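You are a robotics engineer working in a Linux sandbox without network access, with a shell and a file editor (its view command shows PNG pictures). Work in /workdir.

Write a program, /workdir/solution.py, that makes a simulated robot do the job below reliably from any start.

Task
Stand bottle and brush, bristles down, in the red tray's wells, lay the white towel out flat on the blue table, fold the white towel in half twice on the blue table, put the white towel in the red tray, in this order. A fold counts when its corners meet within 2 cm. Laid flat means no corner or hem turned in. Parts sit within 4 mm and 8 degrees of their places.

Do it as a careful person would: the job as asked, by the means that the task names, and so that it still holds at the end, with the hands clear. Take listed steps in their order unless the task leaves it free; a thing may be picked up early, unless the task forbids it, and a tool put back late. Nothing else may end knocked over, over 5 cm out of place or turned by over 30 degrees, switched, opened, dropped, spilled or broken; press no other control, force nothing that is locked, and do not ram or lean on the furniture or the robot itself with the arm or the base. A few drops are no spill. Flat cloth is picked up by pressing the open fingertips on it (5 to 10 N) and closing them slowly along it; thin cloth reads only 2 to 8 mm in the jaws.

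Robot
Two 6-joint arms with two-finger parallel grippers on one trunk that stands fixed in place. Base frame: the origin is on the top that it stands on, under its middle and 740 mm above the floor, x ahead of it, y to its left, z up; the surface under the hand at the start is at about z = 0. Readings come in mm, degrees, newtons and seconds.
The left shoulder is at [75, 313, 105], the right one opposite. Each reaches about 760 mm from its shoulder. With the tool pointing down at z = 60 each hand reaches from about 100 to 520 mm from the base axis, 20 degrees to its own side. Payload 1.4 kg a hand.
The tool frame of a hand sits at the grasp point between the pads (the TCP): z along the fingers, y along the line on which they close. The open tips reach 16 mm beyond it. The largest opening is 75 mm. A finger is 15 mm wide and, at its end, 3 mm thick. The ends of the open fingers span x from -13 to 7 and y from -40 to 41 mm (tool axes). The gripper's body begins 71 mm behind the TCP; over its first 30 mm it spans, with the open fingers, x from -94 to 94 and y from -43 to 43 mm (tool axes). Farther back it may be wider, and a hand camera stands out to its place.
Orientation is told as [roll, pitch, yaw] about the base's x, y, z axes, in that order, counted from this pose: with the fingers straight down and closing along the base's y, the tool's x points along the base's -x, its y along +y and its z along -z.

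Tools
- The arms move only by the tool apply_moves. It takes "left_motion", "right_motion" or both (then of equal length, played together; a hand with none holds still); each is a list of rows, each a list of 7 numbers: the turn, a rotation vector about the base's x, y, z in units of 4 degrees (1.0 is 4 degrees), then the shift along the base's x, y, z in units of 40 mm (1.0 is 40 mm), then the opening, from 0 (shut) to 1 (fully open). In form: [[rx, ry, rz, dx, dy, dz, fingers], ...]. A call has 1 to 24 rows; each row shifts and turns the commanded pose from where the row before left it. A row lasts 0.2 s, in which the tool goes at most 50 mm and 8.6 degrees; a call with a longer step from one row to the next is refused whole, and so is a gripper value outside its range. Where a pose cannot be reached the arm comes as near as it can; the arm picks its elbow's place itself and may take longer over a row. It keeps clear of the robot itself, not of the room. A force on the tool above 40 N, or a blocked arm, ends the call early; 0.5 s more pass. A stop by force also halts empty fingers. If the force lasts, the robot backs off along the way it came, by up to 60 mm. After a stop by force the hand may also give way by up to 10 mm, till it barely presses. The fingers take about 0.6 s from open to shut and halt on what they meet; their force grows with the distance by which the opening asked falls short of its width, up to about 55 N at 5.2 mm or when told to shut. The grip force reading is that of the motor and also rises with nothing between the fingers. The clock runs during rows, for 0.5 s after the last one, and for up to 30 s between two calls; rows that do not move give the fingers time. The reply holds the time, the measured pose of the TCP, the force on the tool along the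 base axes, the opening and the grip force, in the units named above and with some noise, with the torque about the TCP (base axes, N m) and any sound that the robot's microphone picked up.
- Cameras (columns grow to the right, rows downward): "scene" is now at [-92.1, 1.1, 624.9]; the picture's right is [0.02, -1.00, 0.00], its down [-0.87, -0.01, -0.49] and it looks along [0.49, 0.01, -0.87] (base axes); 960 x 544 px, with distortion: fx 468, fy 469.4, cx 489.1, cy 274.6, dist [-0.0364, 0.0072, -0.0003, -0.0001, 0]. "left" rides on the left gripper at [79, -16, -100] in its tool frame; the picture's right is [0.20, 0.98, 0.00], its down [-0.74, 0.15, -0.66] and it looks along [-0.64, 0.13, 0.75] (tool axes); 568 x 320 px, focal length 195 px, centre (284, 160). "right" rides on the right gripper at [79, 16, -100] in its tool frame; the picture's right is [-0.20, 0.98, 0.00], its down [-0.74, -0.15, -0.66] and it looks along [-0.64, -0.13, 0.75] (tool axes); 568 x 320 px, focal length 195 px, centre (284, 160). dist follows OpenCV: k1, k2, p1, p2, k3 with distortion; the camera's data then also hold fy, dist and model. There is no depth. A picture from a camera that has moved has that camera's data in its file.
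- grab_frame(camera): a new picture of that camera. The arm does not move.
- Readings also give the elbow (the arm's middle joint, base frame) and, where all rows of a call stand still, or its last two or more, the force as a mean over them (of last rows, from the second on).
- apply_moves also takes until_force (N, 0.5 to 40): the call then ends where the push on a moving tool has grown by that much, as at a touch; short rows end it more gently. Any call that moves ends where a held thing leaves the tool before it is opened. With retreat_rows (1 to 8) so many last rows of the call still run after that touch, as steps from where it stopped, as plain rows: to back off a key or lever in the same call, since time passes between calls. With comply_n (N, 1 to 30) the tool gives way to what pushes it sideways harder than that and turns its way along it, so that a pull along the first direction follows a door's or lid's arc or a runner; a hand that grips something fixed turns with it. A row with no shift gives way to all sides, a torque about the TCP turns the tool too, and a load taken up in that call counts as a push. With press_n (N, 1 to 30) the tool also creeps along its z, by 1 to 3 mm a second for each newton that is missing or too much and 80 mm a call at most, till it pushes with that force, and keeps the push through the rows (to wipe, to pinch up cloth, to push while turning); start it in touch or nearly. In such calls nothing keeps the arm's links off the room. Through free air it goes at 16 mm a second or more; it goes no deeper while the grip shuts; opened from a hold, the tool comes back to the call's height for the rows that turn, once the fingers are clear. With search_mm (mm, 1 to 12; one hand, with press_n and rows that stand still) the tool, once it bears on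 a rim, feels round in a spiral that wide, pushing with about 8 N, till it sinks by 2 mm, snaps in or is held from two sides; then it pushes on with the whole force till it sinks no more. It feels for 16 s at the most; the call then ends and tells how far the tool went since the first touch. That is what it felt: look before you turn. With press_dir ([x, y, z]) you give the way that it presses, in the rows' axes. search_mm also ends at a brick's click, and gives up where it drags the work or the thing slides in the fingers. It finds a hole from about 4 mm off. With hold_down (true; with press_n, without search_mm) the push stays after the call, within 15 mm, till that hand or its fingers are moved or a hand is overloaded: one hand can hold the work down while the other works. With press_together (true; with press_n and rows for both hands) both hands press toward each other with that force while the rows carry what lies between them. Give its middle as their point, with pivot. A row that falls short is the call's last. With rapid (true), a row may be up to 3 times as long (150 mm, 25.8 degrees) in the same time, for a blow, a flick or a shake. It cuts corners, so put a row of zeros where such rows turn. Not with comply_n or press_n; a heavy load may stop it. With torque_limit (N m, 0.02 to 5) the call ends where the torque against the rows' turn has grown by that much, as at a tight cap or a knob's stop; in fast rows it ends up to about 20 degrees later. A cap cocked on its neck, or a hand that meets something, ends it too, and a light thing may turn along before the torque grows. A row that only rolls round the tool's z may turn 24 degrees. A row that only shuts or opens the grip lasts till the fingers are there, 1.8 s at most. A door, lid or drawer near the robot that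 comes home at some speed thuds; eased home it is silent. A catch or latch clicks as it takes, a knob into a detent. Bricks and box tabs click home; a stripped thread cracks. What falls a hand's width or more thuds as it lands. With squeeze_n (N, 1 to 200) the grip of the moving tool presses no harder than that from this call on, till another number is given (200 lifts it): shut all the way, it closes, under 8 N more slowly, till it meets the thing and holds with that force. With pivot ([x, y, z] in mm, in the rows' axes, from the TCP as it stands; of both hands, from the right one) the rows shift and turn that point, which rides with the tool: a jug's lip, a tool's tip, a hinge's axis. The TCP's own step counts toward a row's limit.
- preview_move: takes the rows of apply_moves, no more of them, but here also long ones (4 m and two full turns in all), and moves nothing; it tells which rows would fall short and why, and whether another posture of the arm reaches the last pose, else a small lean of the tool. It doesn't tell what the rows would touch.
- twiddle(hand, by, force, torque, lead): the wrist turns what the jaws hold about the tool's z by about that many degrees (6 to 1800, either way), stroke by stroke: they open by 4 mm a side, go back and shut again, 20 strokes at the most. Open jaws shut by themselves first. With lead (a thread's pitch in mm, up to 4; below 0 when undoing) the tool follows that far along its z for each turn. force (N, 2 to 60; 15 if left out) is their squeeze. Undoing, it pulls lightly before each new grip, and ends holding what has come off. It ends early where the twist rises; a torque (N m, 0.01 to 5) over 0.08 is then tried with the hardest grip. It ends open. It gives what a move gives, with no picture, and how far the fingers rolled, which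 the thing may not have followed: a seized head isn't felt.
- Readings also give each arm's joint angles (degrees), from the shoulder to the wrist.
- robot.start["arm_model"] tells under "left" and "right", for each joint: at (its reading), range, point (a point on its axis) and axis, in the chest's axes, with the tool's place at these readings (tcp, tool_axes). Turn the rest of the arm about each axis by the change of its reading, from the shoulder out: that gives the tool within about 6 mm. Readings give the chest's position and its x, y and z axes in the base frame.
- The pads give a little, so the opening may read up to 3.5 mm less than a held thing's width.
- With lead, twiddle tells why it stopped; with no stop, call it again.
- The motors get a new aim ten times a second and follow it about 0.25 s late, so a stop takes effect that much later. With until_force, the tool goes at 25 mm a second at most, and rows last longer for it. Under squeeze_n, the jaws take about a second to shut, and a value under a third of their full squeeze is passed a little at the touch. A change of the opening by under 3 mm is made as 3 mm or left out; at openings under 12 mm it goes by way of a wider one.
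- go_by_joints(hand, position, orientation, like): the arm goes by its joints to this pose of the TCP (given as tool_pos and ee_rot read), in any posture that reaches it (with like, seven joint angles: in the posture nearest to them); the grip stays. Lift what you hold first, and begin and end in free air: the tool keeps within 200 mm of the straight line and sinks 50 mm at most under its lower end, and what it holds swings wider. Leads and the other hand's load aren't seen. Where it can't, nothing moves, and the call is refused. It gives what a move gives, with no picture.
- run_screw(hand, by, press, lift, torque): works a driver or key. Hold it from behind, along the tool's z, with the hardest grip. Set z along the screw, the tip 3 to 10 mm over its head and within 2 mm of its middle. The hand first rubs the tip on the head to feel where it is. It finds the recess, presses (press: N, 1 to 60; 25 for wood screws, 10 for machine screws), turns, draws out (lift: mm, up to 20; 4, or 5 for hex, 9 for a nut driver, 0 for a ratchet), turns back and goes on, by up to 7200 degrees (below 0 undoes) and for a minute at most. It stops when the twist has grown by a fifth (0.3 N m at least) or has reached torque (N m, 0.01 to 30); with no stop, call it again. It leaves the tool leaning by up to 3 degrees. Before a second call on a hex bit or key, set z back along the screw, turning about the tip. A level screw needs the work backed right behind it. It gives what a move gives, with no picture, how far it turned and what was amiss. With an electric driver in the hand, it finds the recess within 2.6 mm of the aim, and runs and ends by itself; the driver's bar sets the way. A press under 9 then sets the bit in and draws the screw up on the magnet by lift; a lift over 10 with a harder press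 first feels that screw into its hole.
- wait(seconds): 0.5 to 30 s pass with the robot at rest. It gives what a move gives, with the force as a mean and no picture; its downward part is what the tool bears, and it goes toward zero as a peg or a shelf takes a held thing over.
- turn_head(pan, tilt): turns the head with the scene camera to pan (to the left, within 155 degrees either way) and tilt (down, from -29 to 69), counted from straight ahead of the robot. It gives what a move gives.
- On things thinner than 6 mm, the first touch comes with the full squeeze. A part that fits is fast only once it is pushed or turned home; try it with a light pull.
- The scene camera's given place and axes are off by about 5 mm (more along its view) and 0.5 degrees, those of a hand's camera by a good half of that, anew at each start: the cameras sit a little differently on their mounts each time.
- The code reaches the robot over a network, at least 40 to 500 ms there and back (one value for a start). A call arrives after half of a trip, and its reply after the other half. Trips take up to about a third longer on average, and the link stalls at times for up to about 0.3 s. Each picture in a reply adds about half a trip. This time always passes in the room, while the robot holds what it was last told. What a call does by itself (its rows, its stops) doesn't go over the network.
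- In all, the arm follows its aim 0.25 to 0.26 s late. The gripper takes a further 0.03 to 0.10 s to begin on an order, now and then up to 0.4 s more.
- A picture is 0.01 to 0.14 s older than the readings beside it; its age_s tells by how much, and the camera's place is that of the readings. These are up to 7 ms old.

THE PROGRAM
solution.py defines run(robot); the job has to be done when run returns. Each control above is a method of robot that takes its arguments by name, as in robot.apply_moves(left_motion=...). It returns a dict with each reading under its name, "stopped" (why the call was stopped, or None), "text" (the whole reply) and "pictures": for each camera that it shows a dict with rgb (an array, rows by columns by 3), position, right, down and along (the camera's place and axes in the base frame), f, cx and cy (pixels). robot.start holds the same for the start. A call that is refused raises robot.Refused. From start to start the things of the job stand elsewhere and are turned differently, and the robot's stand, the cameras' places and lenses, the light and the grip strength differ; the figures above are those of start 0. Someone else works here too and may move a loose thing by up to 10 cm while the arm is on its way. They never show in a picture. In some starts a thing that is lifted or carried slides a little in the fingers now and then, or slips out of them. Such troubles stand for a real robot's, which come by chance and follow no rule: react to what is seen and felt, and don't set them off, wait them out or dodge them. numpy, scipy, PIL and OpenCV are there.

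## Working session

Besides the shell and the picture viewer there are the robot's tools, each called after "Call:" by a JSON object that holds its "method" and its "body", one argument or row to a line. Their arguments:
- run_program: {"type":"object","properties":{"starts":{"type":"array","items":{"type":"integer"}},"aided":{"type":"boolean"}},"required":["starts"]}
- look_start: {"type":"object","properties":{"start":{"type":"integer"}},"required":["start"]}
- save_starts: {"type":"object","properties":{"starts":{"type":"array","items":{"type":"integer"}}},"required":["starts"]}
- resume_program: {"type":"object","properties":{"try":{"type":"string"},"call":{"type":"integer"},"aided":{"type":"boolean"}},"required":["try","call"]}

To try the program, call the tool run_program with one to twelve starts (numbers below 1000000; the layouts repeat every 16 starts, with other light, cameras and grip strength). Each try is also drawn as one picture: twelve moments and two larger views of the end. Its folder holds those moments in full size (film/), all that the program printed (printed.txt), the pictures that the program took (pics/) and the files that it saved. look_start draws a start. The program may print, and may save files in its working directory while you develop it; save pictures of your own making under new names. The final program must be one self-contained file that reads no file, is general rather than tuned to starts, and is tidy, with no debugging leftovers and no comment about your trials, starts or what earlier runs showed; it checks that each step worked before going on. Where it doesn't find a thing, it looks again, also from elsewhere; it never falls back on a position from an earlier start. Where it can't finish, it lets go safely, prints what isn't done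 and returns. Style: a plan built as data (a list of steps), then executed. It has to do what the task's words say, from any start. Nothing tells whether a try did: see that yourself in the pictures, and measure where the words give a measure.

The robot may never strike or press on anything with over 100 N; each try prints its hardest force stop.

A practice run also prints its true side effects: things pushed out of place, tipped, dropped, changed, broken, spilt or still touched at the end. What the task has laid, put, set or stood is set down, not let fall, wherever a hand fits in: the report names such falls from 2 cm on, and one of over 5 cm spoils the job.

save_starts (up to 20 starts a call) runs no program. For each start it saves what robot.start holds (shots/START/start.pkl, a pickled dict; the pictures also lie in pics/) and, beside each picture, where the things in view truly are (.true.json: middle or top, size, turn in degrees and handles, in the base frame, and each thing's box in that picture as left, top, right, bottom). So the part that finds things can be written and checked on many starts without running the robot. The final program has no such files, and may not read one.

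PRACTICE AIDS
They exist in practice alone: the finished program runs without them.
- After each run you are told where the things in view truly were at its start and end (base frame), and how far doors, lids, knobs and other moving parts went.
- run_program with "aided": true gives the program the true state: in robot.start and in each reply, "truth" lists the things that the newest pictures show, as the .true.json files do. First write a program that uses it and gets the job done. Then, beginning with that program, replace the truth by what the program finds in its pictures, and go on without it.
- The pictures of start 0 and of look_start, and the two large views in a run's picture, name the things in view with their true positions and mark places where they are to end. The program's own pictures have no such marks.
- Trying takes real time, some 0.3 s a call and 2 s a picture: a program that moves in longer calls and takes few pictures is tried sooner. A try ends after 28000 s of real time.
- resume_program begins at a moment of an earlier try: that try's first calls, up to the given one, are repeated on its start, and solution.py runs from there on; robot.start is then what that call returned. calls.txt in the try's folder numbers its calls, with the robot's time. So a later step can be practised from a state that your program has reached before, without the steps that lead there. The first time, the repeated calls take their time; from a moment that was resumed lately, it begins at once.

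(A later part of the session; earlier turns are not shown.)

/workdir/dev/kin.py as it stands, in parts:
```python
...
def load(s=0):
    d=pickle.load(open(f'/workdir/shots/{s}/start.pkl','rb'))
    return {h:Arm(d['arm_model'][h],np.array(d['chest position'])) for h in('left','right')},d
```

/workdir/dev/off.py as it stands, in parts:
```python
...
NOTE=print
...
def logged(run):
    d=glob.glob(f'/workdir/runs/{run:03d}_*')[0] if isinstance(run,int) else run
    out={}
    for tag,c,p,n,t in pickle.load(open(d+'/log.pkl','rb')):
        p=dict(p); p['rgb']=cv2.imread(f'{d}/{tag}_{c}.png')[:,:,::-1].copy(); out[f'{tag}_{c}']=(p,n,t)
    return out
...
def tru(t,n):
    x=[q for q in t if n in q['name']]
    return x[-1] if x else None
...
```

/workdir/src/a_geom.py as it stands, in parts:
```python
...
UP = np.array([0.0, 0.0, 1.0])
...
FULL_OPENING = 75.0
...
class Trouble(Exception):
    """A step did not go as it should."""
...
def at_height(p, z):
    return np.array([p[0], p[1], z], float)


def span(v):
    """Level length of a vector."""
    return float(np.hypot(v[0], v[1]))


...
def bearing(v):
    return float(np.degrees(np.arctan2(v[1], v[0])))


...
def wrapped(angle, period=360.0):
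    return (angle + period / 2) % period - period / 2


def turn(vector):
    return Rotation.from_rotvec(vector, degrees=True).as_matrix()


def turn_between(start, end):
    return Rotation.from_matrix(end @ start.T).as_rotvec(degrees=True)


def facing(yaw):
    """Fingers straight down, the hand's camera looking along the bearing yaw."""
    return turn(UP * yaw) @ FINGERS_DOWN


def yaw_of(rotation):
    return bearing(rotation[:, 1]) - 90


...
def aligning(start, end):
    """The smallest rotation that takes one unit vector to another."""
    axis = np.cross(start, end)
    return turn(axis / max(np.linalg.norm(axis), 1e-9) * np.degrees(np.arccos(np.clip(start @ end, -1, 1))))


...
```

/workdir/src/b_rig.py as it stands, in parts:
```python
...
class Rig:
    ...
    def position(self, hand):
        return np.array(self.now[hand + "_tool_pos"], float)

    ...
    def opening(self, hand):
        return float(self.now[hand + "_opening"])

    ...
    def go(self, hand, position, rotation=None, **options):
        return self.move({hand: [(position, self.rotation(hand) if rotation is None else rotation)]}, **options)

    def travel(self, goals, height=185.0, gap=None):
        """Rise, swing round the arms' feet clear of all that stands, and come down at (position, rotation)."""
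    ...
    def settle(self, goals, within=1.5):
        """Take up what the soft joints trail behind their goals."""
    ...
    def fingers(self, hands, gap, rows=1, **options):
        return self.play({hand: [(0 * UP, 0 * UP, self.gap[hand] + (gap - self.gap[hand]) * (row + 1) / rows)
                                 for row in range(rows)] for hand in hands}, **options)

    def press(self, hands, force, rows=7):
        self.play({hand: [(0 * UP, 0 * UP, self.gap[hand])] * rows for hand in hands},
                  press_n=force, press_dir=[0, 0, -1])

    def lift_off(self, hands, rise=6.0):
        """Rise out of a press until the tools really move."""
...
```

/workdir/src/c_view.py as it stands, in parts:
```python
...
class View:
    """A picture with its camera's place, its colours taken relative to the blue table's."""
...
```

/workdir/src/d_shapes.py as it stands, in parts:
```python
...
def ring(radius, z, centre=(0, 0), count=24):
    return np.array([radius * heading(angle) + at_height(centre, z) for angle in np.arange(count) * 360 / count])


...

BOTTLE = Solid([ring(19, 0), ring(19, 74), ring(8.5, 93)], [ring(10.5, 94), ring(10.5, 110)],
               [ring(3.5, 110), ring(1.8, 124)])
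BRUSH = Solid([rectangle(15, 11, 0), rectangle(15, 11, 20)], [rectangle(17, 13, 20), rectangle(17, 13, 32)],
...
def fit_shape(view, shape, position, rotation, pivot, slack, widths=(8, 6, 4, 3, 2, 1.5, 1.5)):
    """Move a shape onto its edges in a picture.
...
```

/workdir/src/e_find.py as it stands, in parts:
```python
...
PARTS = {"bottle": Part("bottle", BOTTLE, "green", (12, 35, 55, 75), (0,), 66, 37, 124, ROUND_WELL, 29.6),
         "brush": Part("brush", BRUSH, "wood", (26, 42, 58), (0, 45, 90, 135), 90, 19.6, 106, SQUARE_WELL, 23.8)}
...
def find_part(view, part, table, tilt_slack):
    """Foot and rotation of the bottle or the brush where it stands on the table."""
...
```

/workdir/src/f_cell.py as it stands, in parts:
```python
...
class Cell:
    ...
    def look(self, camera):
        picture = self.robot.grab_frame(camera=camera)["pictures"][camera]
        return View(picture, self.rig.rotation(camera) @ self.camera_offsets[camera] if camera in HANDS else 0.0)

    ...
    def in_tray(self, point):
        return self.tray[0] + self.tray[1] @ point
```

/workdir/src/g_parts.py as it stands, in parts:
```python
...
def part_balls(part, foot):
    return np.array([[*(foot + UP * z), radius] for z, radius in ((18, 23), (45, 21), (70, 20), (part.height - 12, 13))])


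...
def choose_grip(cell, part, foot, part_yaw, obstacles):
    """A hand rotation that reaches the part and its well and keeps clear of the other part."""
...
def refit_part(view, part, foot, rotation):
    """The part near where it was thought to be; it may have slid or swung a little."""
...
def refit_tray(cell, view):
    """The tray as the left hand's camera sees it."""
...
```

```bash
cd /workdir && cat src/g_parts.py dev/dbg2.py dev/off.py dev/p1.py dev/mk2.sh
```

```text
# ---------------------------------------------------------------- bottle and brush

# Balls (x, y, z, radius) that cover the left hand with its camera, in the tool's axes.
HAND_BALLS = np.array([[x, side * y, z, radius] for side in (1, -1) for x, y, z, radius in (
    (-3, 40, 6, 11), (-8, 44, -18, 15), (-32, 44, -24, 14), (-10, 50, -52, 19), (-45, 50, -52, 19),
    (-78, 50, -58, 17), (-20, 22, -94, 24), (-70, 22, -94, 24))] + [[90, -16, -110, 26], [45, -8, -128, 22]])


def part_balls(part, foot):
    return np.array([[*(foot + UP * z), radius] for z, radius in ((18, 23), (45, 21), (70, 20), (part.height - 12, 13))])


def clearance(poses, obstacles, held=None):
    """The least gap between the left hand (and a part that it holds upright) and the obstacles along a path."""
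    least = 100.0
    for (start, rotation), (end, last_rotation) in zip(poses, poses[1:]):
        for share in np.linspace(0, 1, 12):
            position = start + share * (end - start)
            turned = turn(share * turn_between(rotation, last_rotation)) @ rotation
            if not reaches("left", position, pointing(turned, position - ARM_FOOT["left"], 8)) \
                    and not reaches("left", position, turned):
                return -100.0
            balls = np.c_[HAND_BALLS[:, :3] @ turned.T + position, HAND_BALLS[:, 3]]
            if held:
                balls = np.vstack([balls, part_balls(held, position - UP * held.grip_height)])
            gaps = np.linalg.norm(balls[:, None, :3] - obstacles[:, :3], axis=2) - balls[:, 3:] - obstacles[:, 3]
            least = min(least, gaps.min(initial=least))
    return least


def carrying_path(cell, part, start, rotation, part_yaw, obstacles):
    """The clearest way from a grip to just over the part's well, and its clearance."""
    goal = cell.in_tray(part.well) + UP * (part.grip_height + 38)
    yaw = yaw_of(rotation)
    if len(part.yaws) > 1:
        fitting = wrapped(bearing(cell.tray[1][:, 0]) - part_yaw, 180)
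        spins = [fitting, fitting - 180 * np.sign(fitting)]
    else:
        spins = [bearing(goal - ARM_FOOT["left"]) + side - yaw for side in (0, 35, -35)]
    best = -np.inf, None, None
    for spin in spins:
        end = turn(UP * spin) @ rotation
        for rise, back, aside in ((48, 0, 0), (48, 80, 0), (48, 80, 70), (48, 80, -70), (145, 80, 0)):
            lifted = start + UP * rise
            via = lifted - back * heading(yaw) + aside * heading(yaw + 90)
            over = at_height(goal, lifted[2])
            path = [(start, rotation), (start + UP * 48, rotation), (via, rotation),
                    ((via + over) / 2, turn(UP * spin / 2) @ rotation), (over, end), (goal, end)]
            gap = clearance(path + [(goal - UP * 38, end)], obstacles, part)
            merit = min(gap, 18) - (rise + back + abs(aside)) / 60 - abs(spin) / 90
            if merit > best[0]:
                best = merit, path[1:], gap
    return best[1:]


def choose_grip(cell, part, foot, part_yaw, obstacles):
    """A hand rotation that reaches the part and its well and keeps clear of the other part."""
    point = foot + UP * part.grip_height
    radial = bearing(point - ARM_FOOT["left"])
    best = -np.inf, None
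    for aside in (0, 25, -25, 50, -50):
        upright = facing(radial + aside)
        least = next((lean for lean in range(10, 60, 3)
                      if reaches("left", point + UP * 25, pointing(upright, heading(radial + aside), lean))), None)
        for lean in (max(least, 20), least) if least else ():
            rotation = pointing(upright, heading(radial + aside), lean)
            gap = min(clearance([(point - 85 * rotation[:, 2], rotation), (point, rotation)], obstacles),
                      carrying_path(cell, part, point, rotation, part_yaw, obstacles)[1])
            if min(gap, 15) > best[0]:
                best = min(gap, 15), rotation
            if gap >= 15:
                return rotation
    if best[0] < 0:
        raise Trouble(f"no hand fits to the {part.name}")
    return best[1]


def refit_part(view, part, foot, rotation):
    """The part near where it was thought to be; it may have slid or swung a little."""
    pivot = foot + rotation[:, 2] * part.grip_height
    across = view.axes[0]
    starts = [(0 * UP, 0 * UP), (0 * UP, -9 * rotation[:, 2]), (9 * across, 0 * UP), (-9 * across, 0 * UP)]
    fits = [fit_shape(view, part.shape, pivot + shift + turn(spin) @ (foot - pivot), turn(spin) @ rotation,
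                      pivot + shift, [3, 3, 5, 3, 3, 3], (6, 4, 3, 2, 1.5, 1.5)) for spin, shift in starts]
    best = max(fits, key=lambda fit: fit[2])
    best = fits[0] if fits[0][2] > best[2] - 0.06 else best
    if best[2] < 0.35:
        raise Trouble(f"the {part.name} is not where it should be")
    return best[:2]


def refit_tray(cell, view):
    """The tray as the left hand's camera sees it."""
    position, rotation = cell.tray
    fits = [fit_shape(view, TRAY, position + shift, rotation, cell.rig.position("left"), [4, 4, 4, 8, 8, 5],
                      (14, 10, 8, 6, 4, 3, 2, 1.5, 1.5)) for shift in [0 * UP, *ring(14, 0, count=5)]]
    position, rotation, confirmed = max(fits, key=lambda fit: fit[2])
    if confirmed < 0.3:
        raise Trouble("the tray is not where it was")
    return position, rotation


def grasp_part(cell, part, foot, rotation, obstacles):
    """Take the standing part; gives its foot and rotation in the tool's axes."""
    rig = cell.rig
    for _ in range(3):
        grip = choose_grip(cell, part, foot, bearing(rotation[:, 0]), obstacles)
        rig.travel({"left": (foot + UP * part.grip_height - 85 * grip[:, 2], grip)}, gap=FULL_OPENING)
        seen = find_part(cell.look("left"), part, cell.table, 3.0)
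        if seen is None:
            raise Trouble(f"the {part.name} is no longer there")
        moved, (foot, rotation) = span(seen[0] - foot), seen[:2]
        if moved < 30:
            break
    for _ in range(6):
        axis, point = rotation[:, 2], foot + rotation[:, 2] * part.grip_height
        closing = rig.rotation("left")[:, 1]
        miss = rig.rotation("left").T @ (point - rig.position("left"))
        if np.any(abs(miss) > [3.5, 1.3, 4]) or abs(closing @ axis) > 0.04:
            square = np.cross(np.cross(axis, closing), axis)
            rig.go("left", point, aligning(closing, square / np.linalg.norm(square)) @ rig.rotation("left"), pace=20)
            rig.settle({"left": point}, 1.0)
            foot, rotation = refit_part(cell.look("left"), part, foot, rotation)
        else:
            break
    rig.fingers(["left"], part.grip_width + 12)
    rig.fingers(["left"], 0, rows=4, squeeze_n=35)
    rig.fingers(["left"], 0, rows=3)
    if abs(rig.opening("left") - part.grip_width) > 3:
        raise Trouble(f"the {part.name} does not sit straight in the fingers")
    foot, rotation = refit_part(cell.look("left"), part, foot, rotation)
    return rig.rotation("left").T @ (foot - rig.position("left")), rig.rotation("left").T @ rotation


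def seat_part(cell, part, held):
    """Lower the held part into its well, guided by the hand's camera."""
    rig, pressed = cell.rig, False
    for attempt in range(14):
        if rig.opening("left") < 8:
            raise Trouble(f"the {part.name} slipped from the fingers")
        view, hand, tool = cell.look("left"), rig.position("left"), rig.rotation("left")
        origin, tray = refit_tray(cell, view)
        foot, rotation = refit_part(view, part, hand + tool @ held[0], tool @ held[1])
        height = (foot - origin) @ tray[:, 2]
        if pressed and height < part.rim - 12 and span(tray.T @ (foot - origin) - part.well) < 9:
            return
        if pressed and abs(height - part.rim) < 6:
            ray = foot - view.origin
            foot = foot + ray * (part.rim - height) / (ray @ tray[:, 2])
        held = tool.T @ (foot - hand), tool.T @ rotation

        to_base = cell.tray[1] @ tray.T
        spin = aligning(to_base @ rotation[:, 2], UP)
        if len(part.yaws) > 1:
            spin = turn(-UP * wrapped(bearing(tray.T @ rotation[:, 0]), 180)) @ spin
        miss = to_base @ (origin + tray @ at_height(part.well, part.rim + 4) - foot)
        lever = to_base @ (hand - foot)
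        askew = np.linalg.norm(turn_between(np.eye(3), spin))
        NOTE('seat', part.name, attempt, pressed, round(height, 1), miss, round(askew, 1))
        if pressed:
            rig.lift_off(["left"], 4)
        goal = hand + miss + spin @ lever - lever
        if askew > 2.5:
            rig.go("left", goal, spin @ tool, pace=15)
        rig.settle({"left": goal if askew > 2.5 else hand + miss}, 0.8)
        pressed = askew < 4 and span(miss) < 3.5
        if pressed:
            rig.press(["left"], 5, rows=12)
    raise Trouble(f"the {part.name} does not go into its well")


def standing_in_well(cell, view, part):
    foot = cell.in_tray(part.well)
    seen, rotation, confirmed = fit_shape(view, part.shape, foot, cell.tray[1], foot, [2, 2, 2, 3, 3, 2], (3, 2, 1.5, 1.5))
    NOTE('in well', part.name, seen - foot, round(confirmed, 2))
    return confirmed > 0.4 and np.linalg.norm(seen - foot) < 8 and rotation[2, 2] > 0.99


def stand_part(cell, name):
    rig, part = cell.rig, PARTS[name]

    def locate(view):
        found = {other.name: find_part(view, other, cell.table, 0.3) for other in PARTS.values()}
        return (found, view) if found[name] else None

    found, view = cell.survey(locate, name)
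    obstacles = np.zeros((0, 4))
    for other in PARTS.values():
        if other is not part:
            obstacles = part_balls(other, found[other.name][0] if found[other.name] else cell.in_tray(other.well))
    held = grasp_part(cell, part, *found[name][:2], obstacles)
    part_yaw = bearing(rig.rotation("left") @ held[1][:, 0])
    path, _ = carrying_path(cell, part, rig.position("left"), rig.rotation("left"), part_yaw, obstacles)
    if not rig.move({"left": path}, pace=30):
        raise Trouble(f"the {name} was stopped on its way")
    seat_part(cell, part, held)
    rig.fingers(["left"], part.grip_width + 22, rows=2, squeeze_n=200)
    rig.go("left", rig.position("left") - 85 * rig.rotation("left")[:, 2], pace=20)


def part_stands(cell, name):
    return cell.survey(lambda view: standing_in_well(cell, view, PARTS[name]), "tray")



# ---- development hooks
import pickle as _pk, builtins as _bi
np.set_printoptions(suppress=True, precision=1, linewidth=200)
_LOG=[]; _F=[None]; _RIG=[None]
def NOTE(*a):
    if _F[0] is None: _F[0]=open('notes.txt','w')
    _bi.print(f"{_RIG[0].now['clock']:6.1f}",*a,file=_F[0],flush=True)
def SHOW(tag,hs=HANDS):
    n=_RIG[0].now
    NOTE(tag,*[f"{h[0].upper()} {n[h+'_tool_pos']} {n[h+'_ee_rot']} F{n[h+'_contact_force']} o{n[h+'_opening']} g{n[h+'_finger_force']}" for h in hs],(n['stopped'] or '')[:60],*[v for k,v in n.items() if 'reach' in k])
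def _look(self,camera):
    r=self.robot.grab_frame(camera=camera); p=r['pictures'][camera]
    t=r.get('truth'); t=t if isinstance(t,list) or t is None else t['things']
    tag=f'{len(_LOG):03d}'
    cv2.imwrite(f'{tag}_{camera}.png',p['rgb'][:,:,::-1])
    q={k:v for k,v in p.items() if k!='rgb'}
    if camera in HANDS: q['position']=np.array(q['position'])+self.rig.rotation(camera) @ self.camera_offsets[camera]
    _LOG.append((tag,camera,q,{k:v for k,v in self.rig.now.items() if k not in('pictures','text')},t))
    _pk.dump(_LOG,open('log.pkl','wb'))
    self.truth=t; o=''
    for x in t or []:
        if 'towel' in x['name'] and _WATCH[0]=='towel': o+=f" {np.array(x['own_corners']).astype(int).tolist()} top {x['top_z']} open {x['lies_open']}"
        elif _WATCH[0] in x['name']: o+=f" {x['centre']} yaw {x.get('yaw')} tilt {x.get('tilt')}"
    NOTE('look',tag,camera,o)
    return View(dict(q,rgb=p['rgb']))
_WATCH=['bottle']
Cell.look=_look
_init=Rig.__init__
def _init2(self,robot): _init(self,robot); _RIG[0]=self
Rig.__init__=_init2
_play=Rig.play
def _play2(self,steps,**k):
    ok=_play(self,steps,**k)
    if not ok: SHOW('CUT',list(steps))
    return ok
Rig.play=_play2
import sys,pickle,json,glob,os
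NOTE=print
for f in sorted(os.path.basename(x)[:-3] for x in glob.glob('/workdir/src/[a-y]_*.py')):
    if os.path.exists(f'/workdir/src/{f}.py'): exec(open(f'/workdir/src/{f}.py').read())
np.set_printoptions(suppress=True, precision=1, linewidth=200)
def logged(run):
    d=glob.glob(f'/workdir/runs/{run:03d}_*')[0] if isinstance(run,int) else run
    out={}
    for tag,c,p,n,t in pickle.load(open(d+'/log.pkl','rb')):
        p=dict(p); p['rgb']=cv2.imread(f'{d}/{tag}_{c}.png')[:,:,::-1].copy(); out[f'{tag}_{c}']=(p,n,t)
    return out
def shot(s):
    d=pickle.load(open(f'/workdir/shots/{s}/start.pkl','rb'))
    return d,json.load(open(f'/workdir/shots/{s}/pics/000_scene.true.json'))['things']
def save(ims,cols,path='/tmp/a.png'):
    ims=[np.clip(i if i.ndim==3 else np.dstack([i]*3),0,255).astype(np.uint8) for i in ims]
    H=max(i.shape[0] for i in ims); W=max(i.shape[1] for i in ims)
    S=np.zeros((H*((len(ims)+cols-1)//cols),W*cols,3),np.uint8)
    for k,i in enumerate(ims): S[k//cols*H:k//cols*H+i.shape[0],k%cols*W:k%cols*W+i.shape[1]]=i
    cv2.imwrite(path,S[:,:,::-1])
def overlay(view,items,box=None,k=2):
    im=cv2.resize(view.rgb,None,fx=k,fy=k,interpolation=cv2.INTER_CUBIC).copy()
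    for shape,p,R in items:
        for q in (view.project(shape.edges(view,p,R)[0])+.5)*k-.5:
            if abs(q).max()<1e4: im[int(np.clip(round(q[1]),0,im.shape[0]-1)),int(np.clip(round(q[0]),0,im.shape[1]-1))]=(255,255,0)
    return im if box is None else im[box[1]*k:box[3]*k,box[0]*k:box[2]*k]
def tru(t,n):
    x=[q for q in t if n in q['name']]
    return x[-1] if x else None
def hand(n,h='left'):
    return np.array(n[h+'_tool_pos'],float),Rotation.from_euler('xyz',n[h+'_ee_rot'],degrees=True).as_matrix()@FINGERS_DOWN
def run(robot):
    cell=Cell(robot)
    for n in ('bottle','brush'):
        _WATCH[0]=n
        try:
            stand_part(cell,n); print(n,part_stands(cell,n))
        except Trouble as e:
            print('TROUBLE',e); SHOW('trouble'); return
#!/bin/bash
cd /workdir; cat src/[a-y]_*.py dev/dbg2.py dev/$1.py > solution.py; python3 -m pyflakes solution.py 2>/dev/null | head; date
```

```bash
cd /workdir && cat dev/x.py dev/e5.py dev/e7.py dev/e8.py dev/e9.py dev/e12.py; ls runs | tail -30
```

```text
def land(rig,h,p,R,gap,force=7,top=45,tag=None):
    rig.move({h:[(at_height(p,top+35),R),(at_height(p,top),R)]},gap=gap)
    rig.settle({h:at_height(p,top)},2.5)
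    if tag: snap(rig,h,tag+'h')
    rig.nudge({h:at_height(p,p[2])-rig.position(h)},pace=6,until_force=12)
    rig.press([h],force); show(rig,'pressed',[h])
def shut(rig,h,shift,tag=None,force=7):
    g=rig.gap[h]; n=int(g/8)
    rig.play({h:[(0*UP,0*UP,g)]*2+[(0*UP,shift/n,g*(1-(i+1)/n)) for i in range(n)]+[(0*UP,0*UP,0)]*3},press_n=force,press_dir=[0,0,-1]); show(rig,'pinched',[h])
    if tag: snap(rig,h,tag+'b')
def lip_pinch(rig,h,e,v,yaw,gap,inner,phi,tag,z=20,top=45):
    R=pointing(facing(yaw),v,phi)
    p=at_height(e+v*(inner-gap/2*np.cos(np.radians(phi))-TIP*np.sin(np.radians(phi))),z+gap/2*np.sin(np.radians(phi))*.5)
    land(rig,h,p,R,gap,tag=tag,top=top+gap/2*np.sin(np.radians(phi))); snap(rig,h,tag+'a')
    shut(rig,h,v*gap/2*.9,tag)
def park(rig,hs=HANDS):
    rig.move({h:[([200,480*s,170],pointing(facing(50*s),heading(50*s),20))] for h in hs for s in [1 if h=='left' else -1]},pace=45)
def run(robot):
    b=Bot(robot)
    c=b.towel('00')
    park(b,['right'])
    b.go('left',[250,300,170],tool(0,20)); b.go('left',[250,0,130],tool(-20,10))
    w=unit(c[3]-c[2]); u2=np.array([-w[1],w[0],0])
    pinch(b,'left',c[2]+u2*13+w*28,tool(ang(u2),0),44,'01',n=6)
    b.path({'left':[ori('left',b.aim['left'][0]+[0,10,50],ang(u2)),ori('left',[190,20,100],-30)]},step=20)
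    c=b.towel('02')
    u=unit(c[1]-b.pose('left')[0]); v=np.array([u[1],-u[0],0])
    b.go('right',[450,-250,150],tool(10,25))
    pinch(b,'right',c[1]-u*24+v*27,tool(ang(u),22),44,'03',n=6)
    b.by('right',[0,0,30]); b.show('lifted')
    S={h:b.pose(h)[0] for h in HANDS}
    m0=(S['left']+S['right'])/2; d=S['right']-S['left']; w0=np.linalg.norm(d[:2]); a0=ang(d)
    m1=np.array([490,-208,325]); W=378
    def way(m,a,w,t=1):
        e=np.array([np.cos(np.radians(a)),np.sin(np.radians(a)),0])*w/2+[0,0,d[2]/2*(1-t)]
        return {'left':ori('left',m-e,-30-60*t),'right':ori('right',m+e,(a0+10)*(1-t)-90*t)}
    both(b,[way(m0+(m1-m0)*[t,t,t**.7],a0+(-90-a0)*t,w0+(W-w0)*t,t) for t in np.linspace(0,1,9)[1:]],step=25); b.show('hang'); b.towel('04')
    both(b,[way(np.array([510,-208,285]),-90,W)]+[way(np.array([510-285*t,-208,285-255*t]),-90,W) for t in (.25,.5,.75,1)],step=20); b.show('lay'); b.towel('05'); b.pic('left','05'); b.pic('right','05')
    b.play({h:[[0]*6+[.9]]*2 for h in HANDS}); b.pic('left','05x')
    b.path({h:[(b.aim[h][0]+[0,0,80],None)] for h in HANDS})
    c=b.towel('06')
    NL,NR,FL,FR=c[2],c[1],c[3],c[0]
    u=unit(FL+FR-NL-NR); v=np.array([-u[1],u[0],0])
    P={'left':NL+u*25-v*14,'right':NR+u*25+v*14}
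    for h in HANDS:
        pinch(b,h,P[h],tool(ang(-v),0),42,'07',shift=u*18,n=6)
    S={h:b.pose(h)[0] for h in HANDS}
    dd=(FL+FR-NL-NR)/2; dd[2]=0
    def way(t,z):
        return {h:ori(h,np.r_[(S[h]+(dd-u*78)*t)[:2],z],ang(-v)) for h in HANDS}
    def look(tag): b.show(tag); b.towel(tag); b.pic('left',tag)
    both(b,[way(.05,55),way(.25,100),way(.5,120),way(.7,105),way(.85,75)],step=18); look('08')
    both(b,[way(.95,50),way(1,34)],step=10); look('09'); b.pic('right','09')
    b.play({h:[[0]*6+[1]]*2 for h in HANDS}); look('09x')
    b.path({h:[ori(h,b.aim[h][0]+[0,0,70],-90)] for h in HANDS}); look('10')
    park(b); c=b.towel('11')
def run(robot):
    b=Bot(robot)
    W=382
    def way(x,z): return {'left':ori('left',[x,-208+W/2,z],-90),'right':ori('right',[x,-208-W/2,z],-90)}
    def look(tag): b.show(tag); b.towel(tag); b.pic('left',tag)
    both(b,[way(380,325),way(260,325),way(150,325)],step=25); look('01')
    both(b,[way(165,290),way(270,215)],step=15); look('02')
    both(b,[way(370,130),way(440,60),way(480,34)],step=18); look('03')
    b.play({h:[[0]*6+[.8]]*2 for h in HANDS})
    b.path({h:[ori(h,b.aim[h][0]+[0,0,70],-90)] for h in HANDS})
    both(b,[way(200,110)])
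    c=b.towel('06')
    NL,NR,FL,FR=c[3],c[0],c[2],c[1]
    u=unit(FL+FR-NL-NR); v=np.array([-u[1],u[0],0])
    P={'left':NL-v*14,'right':NR+v*14}
    for h in HANDS:
        edge_pinch(b,h,P[h],u,ang(-v),42,24,8,.9,'07',n=6); squeeze(b,h)
        unpress(b,h,15)
    S={h:b.pose(h)[0] for h in HANDS}
    dd=(FL+FR-NL-NR)/2; dd[2]=0
    def way(t,z):
        return {h:ori(h,np.r_[(S[h]+(dd-u*44)*t)[:2],z],ang(-v)) for h in HANDS}
    both(b,[way(.08,65),way(.28,115),way(.5,135),way(.7,118),way(.85,85)],step=18); look('08')
    both(b,[way(.95,52),way(1,32)],step=10); look('09'); b.pic('right','09')
    b.play({h:[[0]*6+[.6]]*2 for h in HANDS}); look('09x')
    b.path({h:[ori(h,b.aim[h][0]+u*30+[0,0,3],-90),ori(h,b.aim[h][0]+u*30+[0,0,70],-90)] for h in HANDS},step=12); look('10')
    park(b); c=b.towel('11')
def run(robot):
    b=Bot(robot)
    c=b.towel('00')
    def look(tag,h='right'): b.show(tag,[h]); c=b.towel(tag); b.pic(h,tag); return c
    # pat and slide
    P={'right':c[0]+[-30,25,0],'left':c[3]+[-25,-25,0]}
    for h in HANDS:
        land(b,h,P[h],ori(h,np.r_[P[h][:2],50],-45)[1],10,press=5)
    c=look('01')
    b.play({h:[[0,0,0,-15/40,0,0,10/75]]*10 for h in HANDS},press_n=5,press_dir=[0,0,-1]); b.show('slid')
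    c=look('01x')
    b.path({h:[(b.aim[h][0]+[0,0,60],None)] for h in HANDS}); sync(b)
    park(b,['left']); c=look('02')
    # pinch
    v=unit(c[2]-c[1]); u=np.array([v[1],-v[0],0])
    e=c[1]-u*55
    edge_pinch(b,'right',e,v,ang(u),50,34,10,.9,'03',n=6); unpress(b,'right',15)
    c=look('04')
    if b.now['right_opening']<1: return
    S=b.pose('right')[0]; E=c[2]-u*55-v*22
    def way(t,z): return ori('right',np.r_[(S+(E-S)*t)[:2],z],ang(u))
    b.path({'right':[way(.08,80),way(.28,150)]},step=18); look('05')
    b.path({'right':[way(.5,180),way(.7,150),way(.85,105)]},step=18); look('06')
    b.path({'right':[way(.95,62),way(1,40)]},step=10); look('07')
    b.play({'right':[[0]*6+[.6]]*2}); look('08')
    b.path({'right':[(b.aim['right'][0]+v*35,None),ori('right',b.aim['right'][0]+v*35+[0,0,70],0)]},step=12)
    park(b); c=b.towel('09')
def run(robot):
    b=Bot(robot)
    def look(tag,h='right'): b.show(tag,[h]); c=b.towel(tag); b.pic(h,tag); return c
    c=b.towel('02')
    v=unit(c[1]-c[2]); u=np.array([-v[1],v[0],0])
    e=c[2]-u*30
    b.go('right',[330,-200,120],tool(0,0))
    edge_pinch(b,'right',e,v,ang(u),46,28,10,.9,'03',n=6); unpress(b,'right',15)
    c=look('04')
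    if b.now['right_opening']<1: return
    S=b.pose('right')[0]; E=c[1]-u*27+v*0
    def way(t,z,f): return (np.r_[(S+(E-S)*t)[:2],z],rot(np.cross([0,0,-1.],v)*-f)@tool(ang(u),0))
    b.path({'right':[way(.08,80,-8),way(.28,150,0)]},step=18); look('05')
    b.path({'right':[way(.5,180,10),way(.7,155,20),way(.85,110,35)]},step=18); look('06')
    b.path({'right':[way(.95,65,45),way(1,36,45)]},step=10); look('07')
    b.play({'right':[[0]*6+[.3]]*2}); look('08')
    b.path({'right':[(b.aim['right'][0]+v*25+[0,0,15],None),(b.aim['right'][0]+v*35+[0,0,70],None)]},step=12)
    park(b); c=b.towel('09')
def run(robot):
    rig=Rig(robot); h='left'
    def look(tag,h='left'): show(rig,tag,[h]); c=true_towel(rig,tag); snap(rig,h,tag); return c
    c=true_towel(rig,'00')
    e=np.array([340.,-205,0]); v=heading(-90); th=55; gap=56
    R=pointing(facing(0),v,th); z=R[:,2]; w=v*np.cos(np.radians(th))+UP*np.sin(np.radians(th))
    tcp=lambda low: low-TIP*z+w*gap/2
    rig.move({h:[([280,200,170],facing(0)),(tcp(e-v*25+UP*70),R),(tcp(e-v*25+UP*25),R)]},gap=gap)
    rig.settle({h:tcp(e-v*25+UP*25)},2.5); snap(rig,h,'01')
    rig.nudge({h:-UP*20},pace=6,until_force=12); rig.press([h],4); look('02')
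    rig.play({h:[(0*UP,v*7,gap)]*5},press_n=4,press_dir=[0,0,-1]); look('03')
    shut(rig,h,v*8-UP*15,'04',force=4)
    rig.lift_off([h]); look('05')
    S=rig.position(h)
    P=lambda x,y,z,t:([x,y,z],pointing(facing(0),heading(-90),t))
    rig.move({'left':[P(S[0]-10,S[1]+30,60,55),P(272,-60,80,50),P(268,-10,105,45)]},pace=15); look('06')
    rig.move({'left':[P(265,70,105,45)]},pace=15); look('07')
    rig.move({'left':[P(265,165,95,35)]},pace=15); look('08')
    rig.move({'left':[P(265,215,72,15),P(265,250,42,0)]},pace=12); look('09')
    rig.fingers(['left'],45,1); look('10')
    rig.move({'left':[P(265,245,130,0)]},pace=15)
    park(rig); look('11')
009_start0
010_start0
011_start0
012_start0
013_start0
014_start0
015_start0
016_start0
017_start0
018_start0
019_start0
020_start0
021_start1
021_start2
021_start4
021_start5
021_start6
021_start7
022_start0
022_start11
022_start12
022_start13
022_start14
022_start15
022_start3
022_start4
022_start5
022_start6
022_start8
022_start9
```

```bash
cd /workdir && python3 -c "
import json
for s in (0,7):
    t=json.load(open(f'shots/{s}/pics/000_scene.true.json'))['things']
    for x in t: print(s,json.dumps(x)[:700])
" | head -20
```

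```text
0 {"name": "green spotter bottle", "centre": [471.0, 396.0, 62.0], "size": [38.0, 38.0, 124.0], "yaw": 180.0, "tilt": 0, "foot_top_z": [0.0, 124.0], "box": [231, 108, 278, 173]}
0 {"name": "tamping brush", "centre": [511.0, 201.0, 53.0], "size": [26.0, 34.0, 106.0], "yaw": -144.0, "tilt": 0, "foot_top_z": [0.0, 106.0], "box": [361, 97, 390, 157]}
0 {"name": "white towel", "centre": [343.0, -215.0, 9.0], "corners": [[555.0, -96.0, 18.0], [234.0, -71.0, 3.0], [179.0, -355.0, 3.0], [414.0, -362.0, 17.0]], "top_z": 42.0, "own_corners": [[350.0, -307.0, 9.0], [555.0, -96.0, 18.0], [234.0, -71.0, 3.0], [179.0, -355.0, 3.0]], "lies_open": 0.67, "box": [529, 125, 737, 322]}
0 {"name": "blue table", "top": [265.0, 10.0, 0.0], "size": [920.0, 620.0], "yaw": -90.0}
0 {"name": "red tray", "top": [265.0, 168.0, 4.0], "size": [256.0, 192.0], "yaw": 90.0}
0 {"name": "red tray", "centre": [265.0, 200.0, 18.0], "size": [330.0, 200.0, 35.0], "yaw": 90.0, "tilt": 0, "foot_top_z": [0.0, 35.0], "box": [228, 200, 469, 328]}
0 {"name": "red carpet disc", "centre": [291.0, -570.0, 24.0], "size": [21.0, 21.0, 13.0], "yaw": 90.0, "tilt": 0, "foot_top_z": [17.0, 30.0], "box": [848, 244, 866, 259]}
0 {"name": "blue carpet disc", "centre": [237.0, -570.0, 24.0], "size": [21.0, 21.0, 13.0], "yaw": 90.0, "tilt": 0, "foot_top_z": [17.0, 30.0], "box": [860, 274, 880, 290]}
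0 {"name": "clear press plate", "centre": [255.0, 830.0, 20.0], "size": [140.0, 56.0, 5.0], "yaw": 90.0, "tilt": 0, "foot_top_z": [17.0, 22.0]}
0 {"name": "disc stand", "centre": [210.0, -570.0, 9.0], "size": [45.0, 205.0, 17.0], "yaw": 90.0, "tilt": 0, "foot_top_z": [0.0, 17.0], "box": [837, 246, 913, 372]}
0 {"name": "clear press plate", "centre": [165.0, 830.0, 20.0], "size": [140.0, 56.0, 5.0], "yaw": 90.0, "tilt": 0, "foot_top_z": [17.0, 22.0]}
0 {"name": "green carpet disc", "centre": [183.0, -570.0, 24.0], "size": [21.0, 21.0, 13.0], "yaw": 90.0, "tilt": 0, "foot_top_z": [17.0, 30.0], "box": [874, 308, 895, 324]}
0 {"name": "plate board", "centre": [165.0, 830.0, 9.0], "size": [130.0, 240.0, 17.0], "yaw": 90.0, "tilt": 0, "foot_top_z": [0.0, 17.0]}
0 {"name": "collecting vial", "centre": [300.0, -665.0, 28.0], "size": [22.0, 22.0, 56.0], "yaw": 90.0, "tilt": 0, "foot_top_z": [0.0, 56.0], "box": [895, 230, 938, 261]}
0 {"name": "yellow carpet disc", "centre": [129.0, -570.0, 24.0], "size": [21.0, 21.0, 13.0], "yaw": 90.0, "tilt": 0, "foot_top_z": [17.0, 30.0], "box": [889, 343, 910, 360]}
0 {"name": "collecting vial", "centre": [248.0, -665.0, 28.0], "size": [22.0, 22.0, 56.0], "yaw": 90.0, "tilt": 0, "foot_top_z": [0.0, 56.0], "box": [909, 260, 954, 290]}
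7 {"name": "green spotter bottle", "centre": [450.0, 3.0, 62.0], "size": [38.0, 38.0, 124.0], "yaw": 151.0, "tilt": 0, "foot_top_z": [0.0, 124.0], "box": [393, 141, 419, 191]}
7 {"name": "tamping brush", "centre": [516.0, 230.0, 53.0], "size": [26.0, 34.0, 106.0], "yaw": -33.0, "tilt": 0, "foot_top_z": [0.0, 106.0], "box": [276, 147, 314, 192]}
7 {"name": "white towel", "centre": [265.0, -324.0, 9.0], "corners": [[468.0, -189.0, 18.0], [146.0, -188.0, 3.0], [112.0, -476.0, 3.0], [347.0, -465.0, 17.0]], "top_z": 42.0, "own_corners": [[280.0, -415.0, 9.0], [468.0, -189.0, 18.0], [146.0, -188.0, 3.0], [112.0, -476.0, 3.0]], "lies_open": 0.67, "box": [491, 154, 680, 283]}
7 {"name": "blue table", "top": [265.0, -90.0, 0.0], "size": [920.0, 620.0], "yaw": -90.0}
```

```bash
cd /workdir && for s in 0 9 12; do echo == $s; cut -c1-150 runs/022_start$s/notes.txt | grep -v '^ *[0-9.]* look .* scene' | head -48; done
```

```text
== 0
  10.9 look 001 left  [471.0, 396.0, 62.0] yaw 180.0 tilt 0
  14.1 look 002 left  [471.0, 396.0, 62.0] yaw 180.0 tilt 0
  15.5 look 003 left  [471.0, 396.0, 62.0] yaw 180.0 tilt 0
  20.5 look 004 left  [471.0, 396.0, 62.0] yaw 180.0 tilt 0
  24.7 look 005 left  [220.0, 335.0, 100.0] yaw 178.0 tilt 1
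  24.7 seat bottle 0 False 38.0 [-0.2 -4.5 -4.4] 2.9
  30.1 look 006 left  [222.0, 331.0, 96.0] yaw 177.0 tilt 3
  30.1 seat bottle 1 False 34.1 [-0.2 -0.1 -0.5] 0.5
  33.2 CUT L [225.6, 332.5, 78.6] [1.6, -17.0, 12.0] F[-0.4, 0.3, -0.3] o36.7 g31.5  row 9 (row 9: the arm would meet the robot's body; short by 0.0 m
  33.2 look 007 left  [223.0, 331.0, 76.0] yaw 177.0 tilt 3
  33.2 seat bottle 2 True 14.7 [-8.9 -4.2 18.9] 6.0
  37.9 look 008 left  [219.0, 329.0, 97.0] yaw 176.0 tilt 9
  37.9 seat bottle 3 False 35.5 [ 7.6  4.7 -1.9] 5.2
  40.5 look 009 left  [222.0, 331.0, 95.0] yaw 177.0 tilt 4
  40.5 seat bottle 4 False 32.5 [0.8 0.7 1.1] 0.6
  47.4 CUT L [226.4, 334.3, 80.4] [0.7, -16.4, 12.0] F[-0.4, -0.5, 0.9] o36.7 g31.5  row 8 (row 8: the arm would meet the robot's body; short by 0.0 m
  47.4 look 010 left  [224.0, 332.0, 78.0] yaw 177.0 tilt 4
  55.3 in well bottle [1.  2.3 0.7] 0.57
  61.9 look 013 left  [511.0, 201.0, 53.0] yaw -144.0 tilt 0
  65.3 look 014 left  [511.0, 201.0, 53.0] yaw -144.0 tilt 0
  70.6 look 015 left  [511.0, 201.0, 53.0] yaw -144.0 tilt 0
  75.9 look 016 left  [511.0, 201.0, 53.0] yaw -144.0 tilt 0
  80.6 look 017 left  [512.0, 201.0, 53.0] yaw -144.0 tilt 0
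  84.7 look 018 left  [311.0, 329.0, 95.0] yaw -90.0 tilt 1
  84.7 seat brush 0 False 40.6 [ -0.    3.4 -12.8] 3.5
  90.3 look 019 left  [310.0, 331.0, 57.0] yaw -89.0 tilt 1
  98.0 in well brush [1.2 1.6 0.8] 0.62
== 9
  11.1 look 001 left  [423.0, 122.0, 62.0] yaw -107.0 tilt 0
  13.6 look 002 left  [423.0, 122.0, 62.0] yaw -107.0 tilt 0
  17.6 look 003 left  [423.0, 122.0, 62.0] yaw -107.0 tilt 0
  21.4 look 004 left  [423.0, 121.0, 62.0] yaw -107.0 tilt 0
  25.1 look 005 left  [219.0, 329.0, 111.0] yaw -106.0 tilt 3
  25.1 seat bottle 0 False 48.7 [ -1.6  -0.7 -15.1] 4.6
  29.5 look 006 left  [223.0, 332.0, 94.0] yaw -106.0 tilt 3
  29.5 seat bottle 1 False 31.8 [-1.1 -1.5  1.8] 0.2
  35.9 look 007 left  [222.0, 330.0, 67.0] yaw -106.0 tilt 3
  44.4 in well bottle [ 0.2  0.6 -0. ] 0.59
  50.3 look 010 left  [537.0, 190.0, 53.0] yaw 138.0 tilt 0
  55.2 look 011 left  [537.0, 190.0, 53.0] yaw 138.0 tilt 0
  59.2 look 012 left  [537.0, 190.0, 53.0] yaw 138.0 tilt 0
  60.1 look 013 left  [537.0, 190.0, 53.0] yaw 138.0 tilt 0
  64.7 look 014 left  [537.0, 190.0, 53.0] yaw 138.0 tilt 0
  68.3 look 015 left  [315.0, 322.0, 103.0] yaw -177.0 tilt 6
  68.3 seat brush 0 False 48.8 [-13.8   7.2 -21. ] 6.9
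  72.6 look 016 left  [309.0, 329.0, 79.0] yaw -176.0 tilt 2
  72.6 seat brush 1 False 24.9 [5.9 6.2 2.9] 5.9
  76.7 look 017 left  [308.0, 331.0, 82.0] yaw -176.0 tilt 5
  76.7 seat brush 2 False 27.2 [3.9 1.  0.6] 3.5
  78.6 look 018 left  [309.0, 330.0, 84.0] yaw -178.0 tilt 7
  78.6 seat brush 3 False 30.4 [-7.2 -5.5 -2.6] 7.4
  82.9 look 019 left  [309.0, 331.0, 81.0] yaw -178.0 tilt 2
  82.9 seat brush 4 False 26.7 [-1.8 -3.5  1.1] 2.4
  86.2 look 020 left  [305.0, 327.0, 81.0] yaw -178.0 tilt 2
  86.2 seat brush 5 False 26.5 [7.8 5.8 1.3] 8.0
  88.2 look 021 left  [310.0, 331.0, 83.0] yaw -171.0 tilt 3
  88.2 seat brush 6 False 28.5 [ 3.7  2.7 -0.7] 4.5
  92.4 look 022 left  [310.0, 329.0, 84.0] yaw -172.0 tilt 7
  92.4 seat brush 7 False 28.5 [ 0.6  1.9 -0.7] 2.5
  99.5 look 023 left  [314.0, 330.0, 77.0] yaw -173.0 tilt 8
  99.5 seat brush 8 True 23.0 [-11.6  -5.8   4. ] 8.5
 103.0 look 024 left  [309.0, 330.0, 80.0] yaw -177.0 tilt 2
 103.0 seat brush 9 False 25.8 [-2.1 -2.6  2. ] 4.5
 104.0 look 025 left  [308.0, 329.0, 82.0] yaw -174.0 tilt 1
 104.0 seat brush 10 False 27.4 [ 0.4 -1.2  0.4] 2.9
 108.1 look 026 left  [311.0, 328.0, 77.0] yaw -171.0 tilt 2
 108.1 seat brush 11 True 22.6 [2.  6.9 4. ] 7.1
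 113.1 look 027 left  [309.0, 328.0, 81.0] yaw -165.0 tilt 2
 113.1 seat brush 12 False 26.4 [2.8 3.3 1.4] 3.8
 114.9 look 028 left  [310.0, 329.0, 82.0] yaw -163.0 tilt 5
 114.9 seat brush 13 False 27.8 [ 0.1  0.9 -0. ] 2.6
 118.9 trouble L [311.9, 331.6, 106.6] [6.4, -29.1, 44.8] F[2.6, -0.5, 5.2] o19.6 g31.5 R [48.4, -651.3, 200.9] [-0.1, -13.3, -92.0] F[-0.4, 1.0, -0.3
== 12
  11.0 look 001 left  [416.0, 241.0, 62.0] yaw -156.0 tilt 0
  14.4 look 002 left  [416.0, 241.0, 62.0] yaw -156.0 tilt 0
  19.4 look 003 left  [416.0, 241.0, 62.0] yaw -157.0 tilt 0
  23.3 look 004 left  [208.0, 331.0, 97.0] yaw -170.0 tilt 1
  23.3 seat bottle 0 False 35.3 [10.9  1.  -1.7] 3.4
  29.0 look 005 left  [223.0, 330.0, 99.0] yaw -171.0 tilt 4
  29.0 seat bottle 1 False 36.9 [-0.4  0.5 -3.3] 0.5
  37.0 look 006 left  [224.0, 331.0, 67.0] yaw -171.0 tilt 4
  37.0 seat bottle 2 True 6.9 [-16.8   1.8  26.7] 10.3
  45.0 look 007 left  [217.0, 331.0, 96.0] yaw -170.0 tilt 14
  45.0 seat bottle 3 False 35.3 [16.3 -2.3 -1.7] 10.1
  51.1 look 008 left  [221.0, 330.0, 93.0] yaw -170.0 tilt 5
  51.1 seat bottle 4 False 31.2 [ 1.1 -1.   2.4] 0.8
  59.1 look 009 left  [223.0, 329.0, 67.0] yaw -170.0 tilt 4
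  59.1 seat bottle 5 True 6.9 [-15.7   1.9  26.7] 10.1
  67.1 look 010 left  [219.0, 330.0, 97.0] yaw -170.0 tilt 14
  67.1 seat bottle 6 False 35.9 [12.7 -0.6 -2.3] 9.2
  70.0 look 011 left  [222.0, 331.0, 95.0] yaw -170.0 tilt 5
  70.0 seat bottle 7 False 32.7 [ 1.  -1.6  0.9] 0.6
  78.0 look 012 left  [224.0, 329.0, 67.0] yaw -170.0 tilt 5
  78.0 seat bottle 8 True 6.9 [-15.2   1.8  26.7] 8.9
  86.0 look 013 left  [219.0, 330.0, 97.0] yaw -170.0 tilt 13
  86.0 seat bottle 9 False 35.4 [12.5 -0.7 -1.8] 9.0
  90.0 look 014 left  [222.0, 330.0, 94.0] yaw -170.0 tilt 5
  90.0 seat bottle 10 False 32.4 [ 1.6 -0.5  1.2] 0.6
  98.0 look 015 left  [224.0, 330.0, 67.0] yaw -170.0 tilt 5
  98.0 seat bottle 11 True 6.9 [-15.6   1.2  26.7] 9.1
 105.9 look 016 left  [220.0, 330.0, 97.0] yaw -170.0 tilt 13
 105.9 seat bottle 12 False 35.6 [11.8 -1.2 -2. ] 8.6
 109.9 look 017 left  [222.0, 331.0, 94.0] yaw -170.0 tilt 5
 109.9 seat bottle 13 False 32.1 [ 1.7 -0.9  1.5] 0.8
 117.8 trouble L [230.9, 327.2, 71.3] [0.2, -15.3, -24.0] F[0.2, -0.4, 6.1] o36.7 g30.0 R [47.4, -649.4, 200.9] [-0.1, -13.4, -91.8] F[0.4, 0.9, -0.4]
```

```bash
cd /workdir && python3 - <<'E'
import re
s=open('src/d_shapes.py').read()
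s=s.replace("[ring(10.5, 94), ring(10.5, 110)],\n               [ring(3.5, 110), ring(1.8, 124)])","[ring(10.5, 94), ring(10.5, 108)],\n               [ring(3.5, 108), ring(1.8, 124)])")
open('src/d_shapes.py','w').write(s)
s=open('src/g_parts.py').read()
s=s.replace('''[[90, -16, -110, 26], [45, -8, -128, 22]])
''','''[[90, -16, -110, 26], [45, -8, -128, 22]])
SHOULDER_BALLS = np.array([[60, 300, 60, 45], [70, 300, 115, 55]])
''')
s=s.replace("for side in (0, 35, -35)]","for side in (0, 35, -35, 55, -55)]")
a=s.index('def grasp_part'); b=s.index('def standing_in_well')
s=s[:a]+'''def settle_quarter_turn(part, sightings):
    """The last sighting's rotation, or that turned by a quarter where all the pictures together fit it better."""
    options = [turn(UP * yaw) for yaw in ((0, 90) if len(part.yaws) > 1 else (0,))]
    scores = [sum(fit_shape(view, part.shape, foot, rotation @ option, foot + rotation[:, 2] * part.grip_height,
                            [2, 2, 8, 3, 3, 3], (4, 3, 2, 1.5, 1.5))[2] for view, foot, rotation in sightings)
              for option in options]
    NOTE('quarter', np.round(scores, 2).tolist())
    return sightings[-1][2] @ options[int(np.argmax(scores))]


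def grasp_part(cell, part, foot, rotation, obstacles):
    """Take the standing part; gives its foot and rotation in the tool's axes."""
    rig = cell.rig
    for _ in range(3):
        grip = choose_grip(cell, part, foot, bearing(rotation[:, 0]), obstacles)
        rig.travel({"left": (foot + UP * part.grip_height - 85 * grip[:, 2], grip)}, gap=FULL_OPENING)
        view = cell.look("left")
        seen = find_part(view, part, cell.table, 3.0)
        if seen is None:
            raise Trouble(f"the {part.name} is no longer there")
        moved, (foot, rotation) = span(seen[0] - foot), seen[:2]
        if moved < 30:
            break
    sightings = [(view, foot, rotation)]
    for _ in range(5):
        axis, point = rotation[:, 2], foot + rotation[:, 2] * part.grip_height
        closing = rig.rotation("left")[:, 1]
        miss = rig.rotation("left").T @ (point - rig.position("left"))
        if np.all(abs(miss) < [3.5, 1.5, 4]) and abs(closing @ axis) < 0.05:
            break
        square = np.cross(np.cross(axis, closing), axis)
        rig.go("left", point, aligning(closing, square / np.linalg.norm(square)) @ rig.rotation("left"), pace=20)
        rig.settle({"left": point}, 1.0)
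        view = cell.look("left")
        foot, rotation = refit_part(view, part, foot, rotation)
        sightings.append((view, foot, rotation))
    rig.fingers(["left"], part.grip_width + 12)
    rig.fingers(["left"], 0, rows=4, squeeze_n=35)
    rig.fingers(["left"], 0, rows=3)
    if abs(rig.opening("left") - part.grip_width) > 3:
        raise Trouble(f"the {part.name} does not sit straight in the fingers")
    foot, rotation = refit_part(cell.look("left"), part, foot, settle_quarter_turn(part, sightings))
    return rig.rotation("left").T @ (foot - rig.position("left")), rig.rotation("left").T @ rotation


def seat_part(cell, part, held):
    """Lower the held part into its well, guided by the hand's camera."""
    rig, on_rim = cell.rig, False
    for attempt in range(12):
        if rig.opening("left") < 8:
            raise Trouble(f"the {part.name} slipped from the fingers")
        view, hand, tool = cell.look("left"), rig.position("left"), rig.rotation("left")
        origin, tray = refit_tray(cell, view)
        foot, rotation = refit_part(view, part, hand + tool @ held[0], tool @ held[1])
        height = (foot - origin) @ tray[:, 2]
        if on_rim and abs(height - part.rim) < 6:
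            ray = foot - view.origin
            foot = foot + ray * (part.rim - height) / (ray @ tray[:, 2])
        held = tool.T @ (foot - hand), tool.T @ rotation

        to_base = cell.tray[1] @ tray.T
        tilt = turn_between(np.eye(3), aligning(to_base @ rotation[:, 2], UP))
        twist = -wrapped(bearing(tray.T @ rotation[:, 0]), 180) if len(part.yaws) > 1 else 0.0
        spin = tilt * (np.linalg.norm(tilt) > 6) + UP * twist * (abs(twist) > 3)
        miss = to_base @ (origin + tray @ at_height(part.well, part.rim + 4) - foot)
        NOTE('seat', part.name, attempt, on_rim, round(height, 1), miss, tilt, round(twist, 1))
        if on_rim:
            rig.lift_off(["left"], 4)
        lever = to_base @ (hand - foot)
        goal = hand + miss + turn(spin) @ lever - lever
        if spin.any():
            rig.go("left", goal, turn(spin) @ tool, pace=15)
        rig.settle({"left": goal}, 0.8)
        on_rim = not spin.any() and span(miss) < 3.5
        if on_rim:
            heights = [rig.position("left")[2]]
            while len(heights) < 2 or heights[-2] - heights[-1] > 2 and len(heights) < 6:
                rig.press(["left"], 5, rows=8)
                heights.append(rig.position("left")[2])
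            NOTE('sunk', np.array(heights) - heights[0])
            if heights[0] - heights[-1] > part.rim - 9:
                return
    raise Trouble(f"the {part.name} does not go into its well")


'''+s[b:]
s=s.replace('''    obstacles = np.zeros((0, 4))
    for other in PARTS.values():
        if other is not part:
            obstacles = part_balls(other, found[other.name][0] if found[other.name] else cell.in_tray(other.well))
''','''    obstacles = np.vstack([SHOULDER_BALLS] + [
        part_balls(other, found[other.name][0] if found[other.name] else cell.in_tray(other.well))
        for other in PARTS.values() if other is not part])
''')
open('src/g_parts.py','w').write(s)
E
cat > /tmp/t1.py <<'E'
exec(open('/workdir/dev/off.py').read())
for s in (0,9,12,3,13,14):
    L=logged(f'/workdir/runs/022_start{s}')
    o=[]
    for k,(p,n,t) in list(L.items())[:7]:
        if 'left' not in k: continue
        b=tru(t,'bottle')
        if b is None or b['tilt']>1: continue
        v=View(p); foot=np.array(b['centre'])-UP*62
        f=fit_shape(v,BOTTLE,foot,np.eye(3),foot+UP*66,[3,3,5,8,8,8],(10,8,6,4,3,2,1.5,1.5))
        R=hand(n)[1]; F=facing(yaw_of(R))
        o.append((np.degrees(F.T@f[1][:,2])[:2].round(0).tolist(),round(f[2],2)))
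    print(s,o)
E
python3 /tmp/t1.py
```

```text
0 [([1.0, -2.0], 0.61), ([-0.0, -1.0], 0.62), ([-0.0, -1.0], 0.62), ([2.0, -2.0], 0.66), ([1.0, -2.0], 0.7)]
9 [([6.0, -3.0], 0.49), ([-2.0, -2.0], 0.65), ([-2.0, -2.0], 0.7), ([-2.0, -3.0], 0.67)]
12 [([2.0, 0.0], 0.63), ([2.0, 0.0], 0.54), ([3.0, 0.0], 0.62), ([2.0, 0.0], 0.68)]
3 [([4.0, 4.0], 0.67), ([4.0, 4.0], 0.5), ([3.0, 5.0], 0.51), ([3.0, 5.0], 0.52)]
13 [([3.0, -4.0], 0.67), ([2.0, -4.0], 0.6), ([3.0, -4.0], 0.62), ([3.0, -4.0], 0.61), ([4.0, -4.0], 0.65), ([3.0, -4.0], 0.66)]
14 [([3.0, 4.0], 0.66), ([3.0, 4.0], 0.55), ([4.0, 4.0], 0.57), ([4.0, 4.0], 0.62), ([3.0, 4.0], 0.68), ([3.0, 4.0], 0.7)]
```

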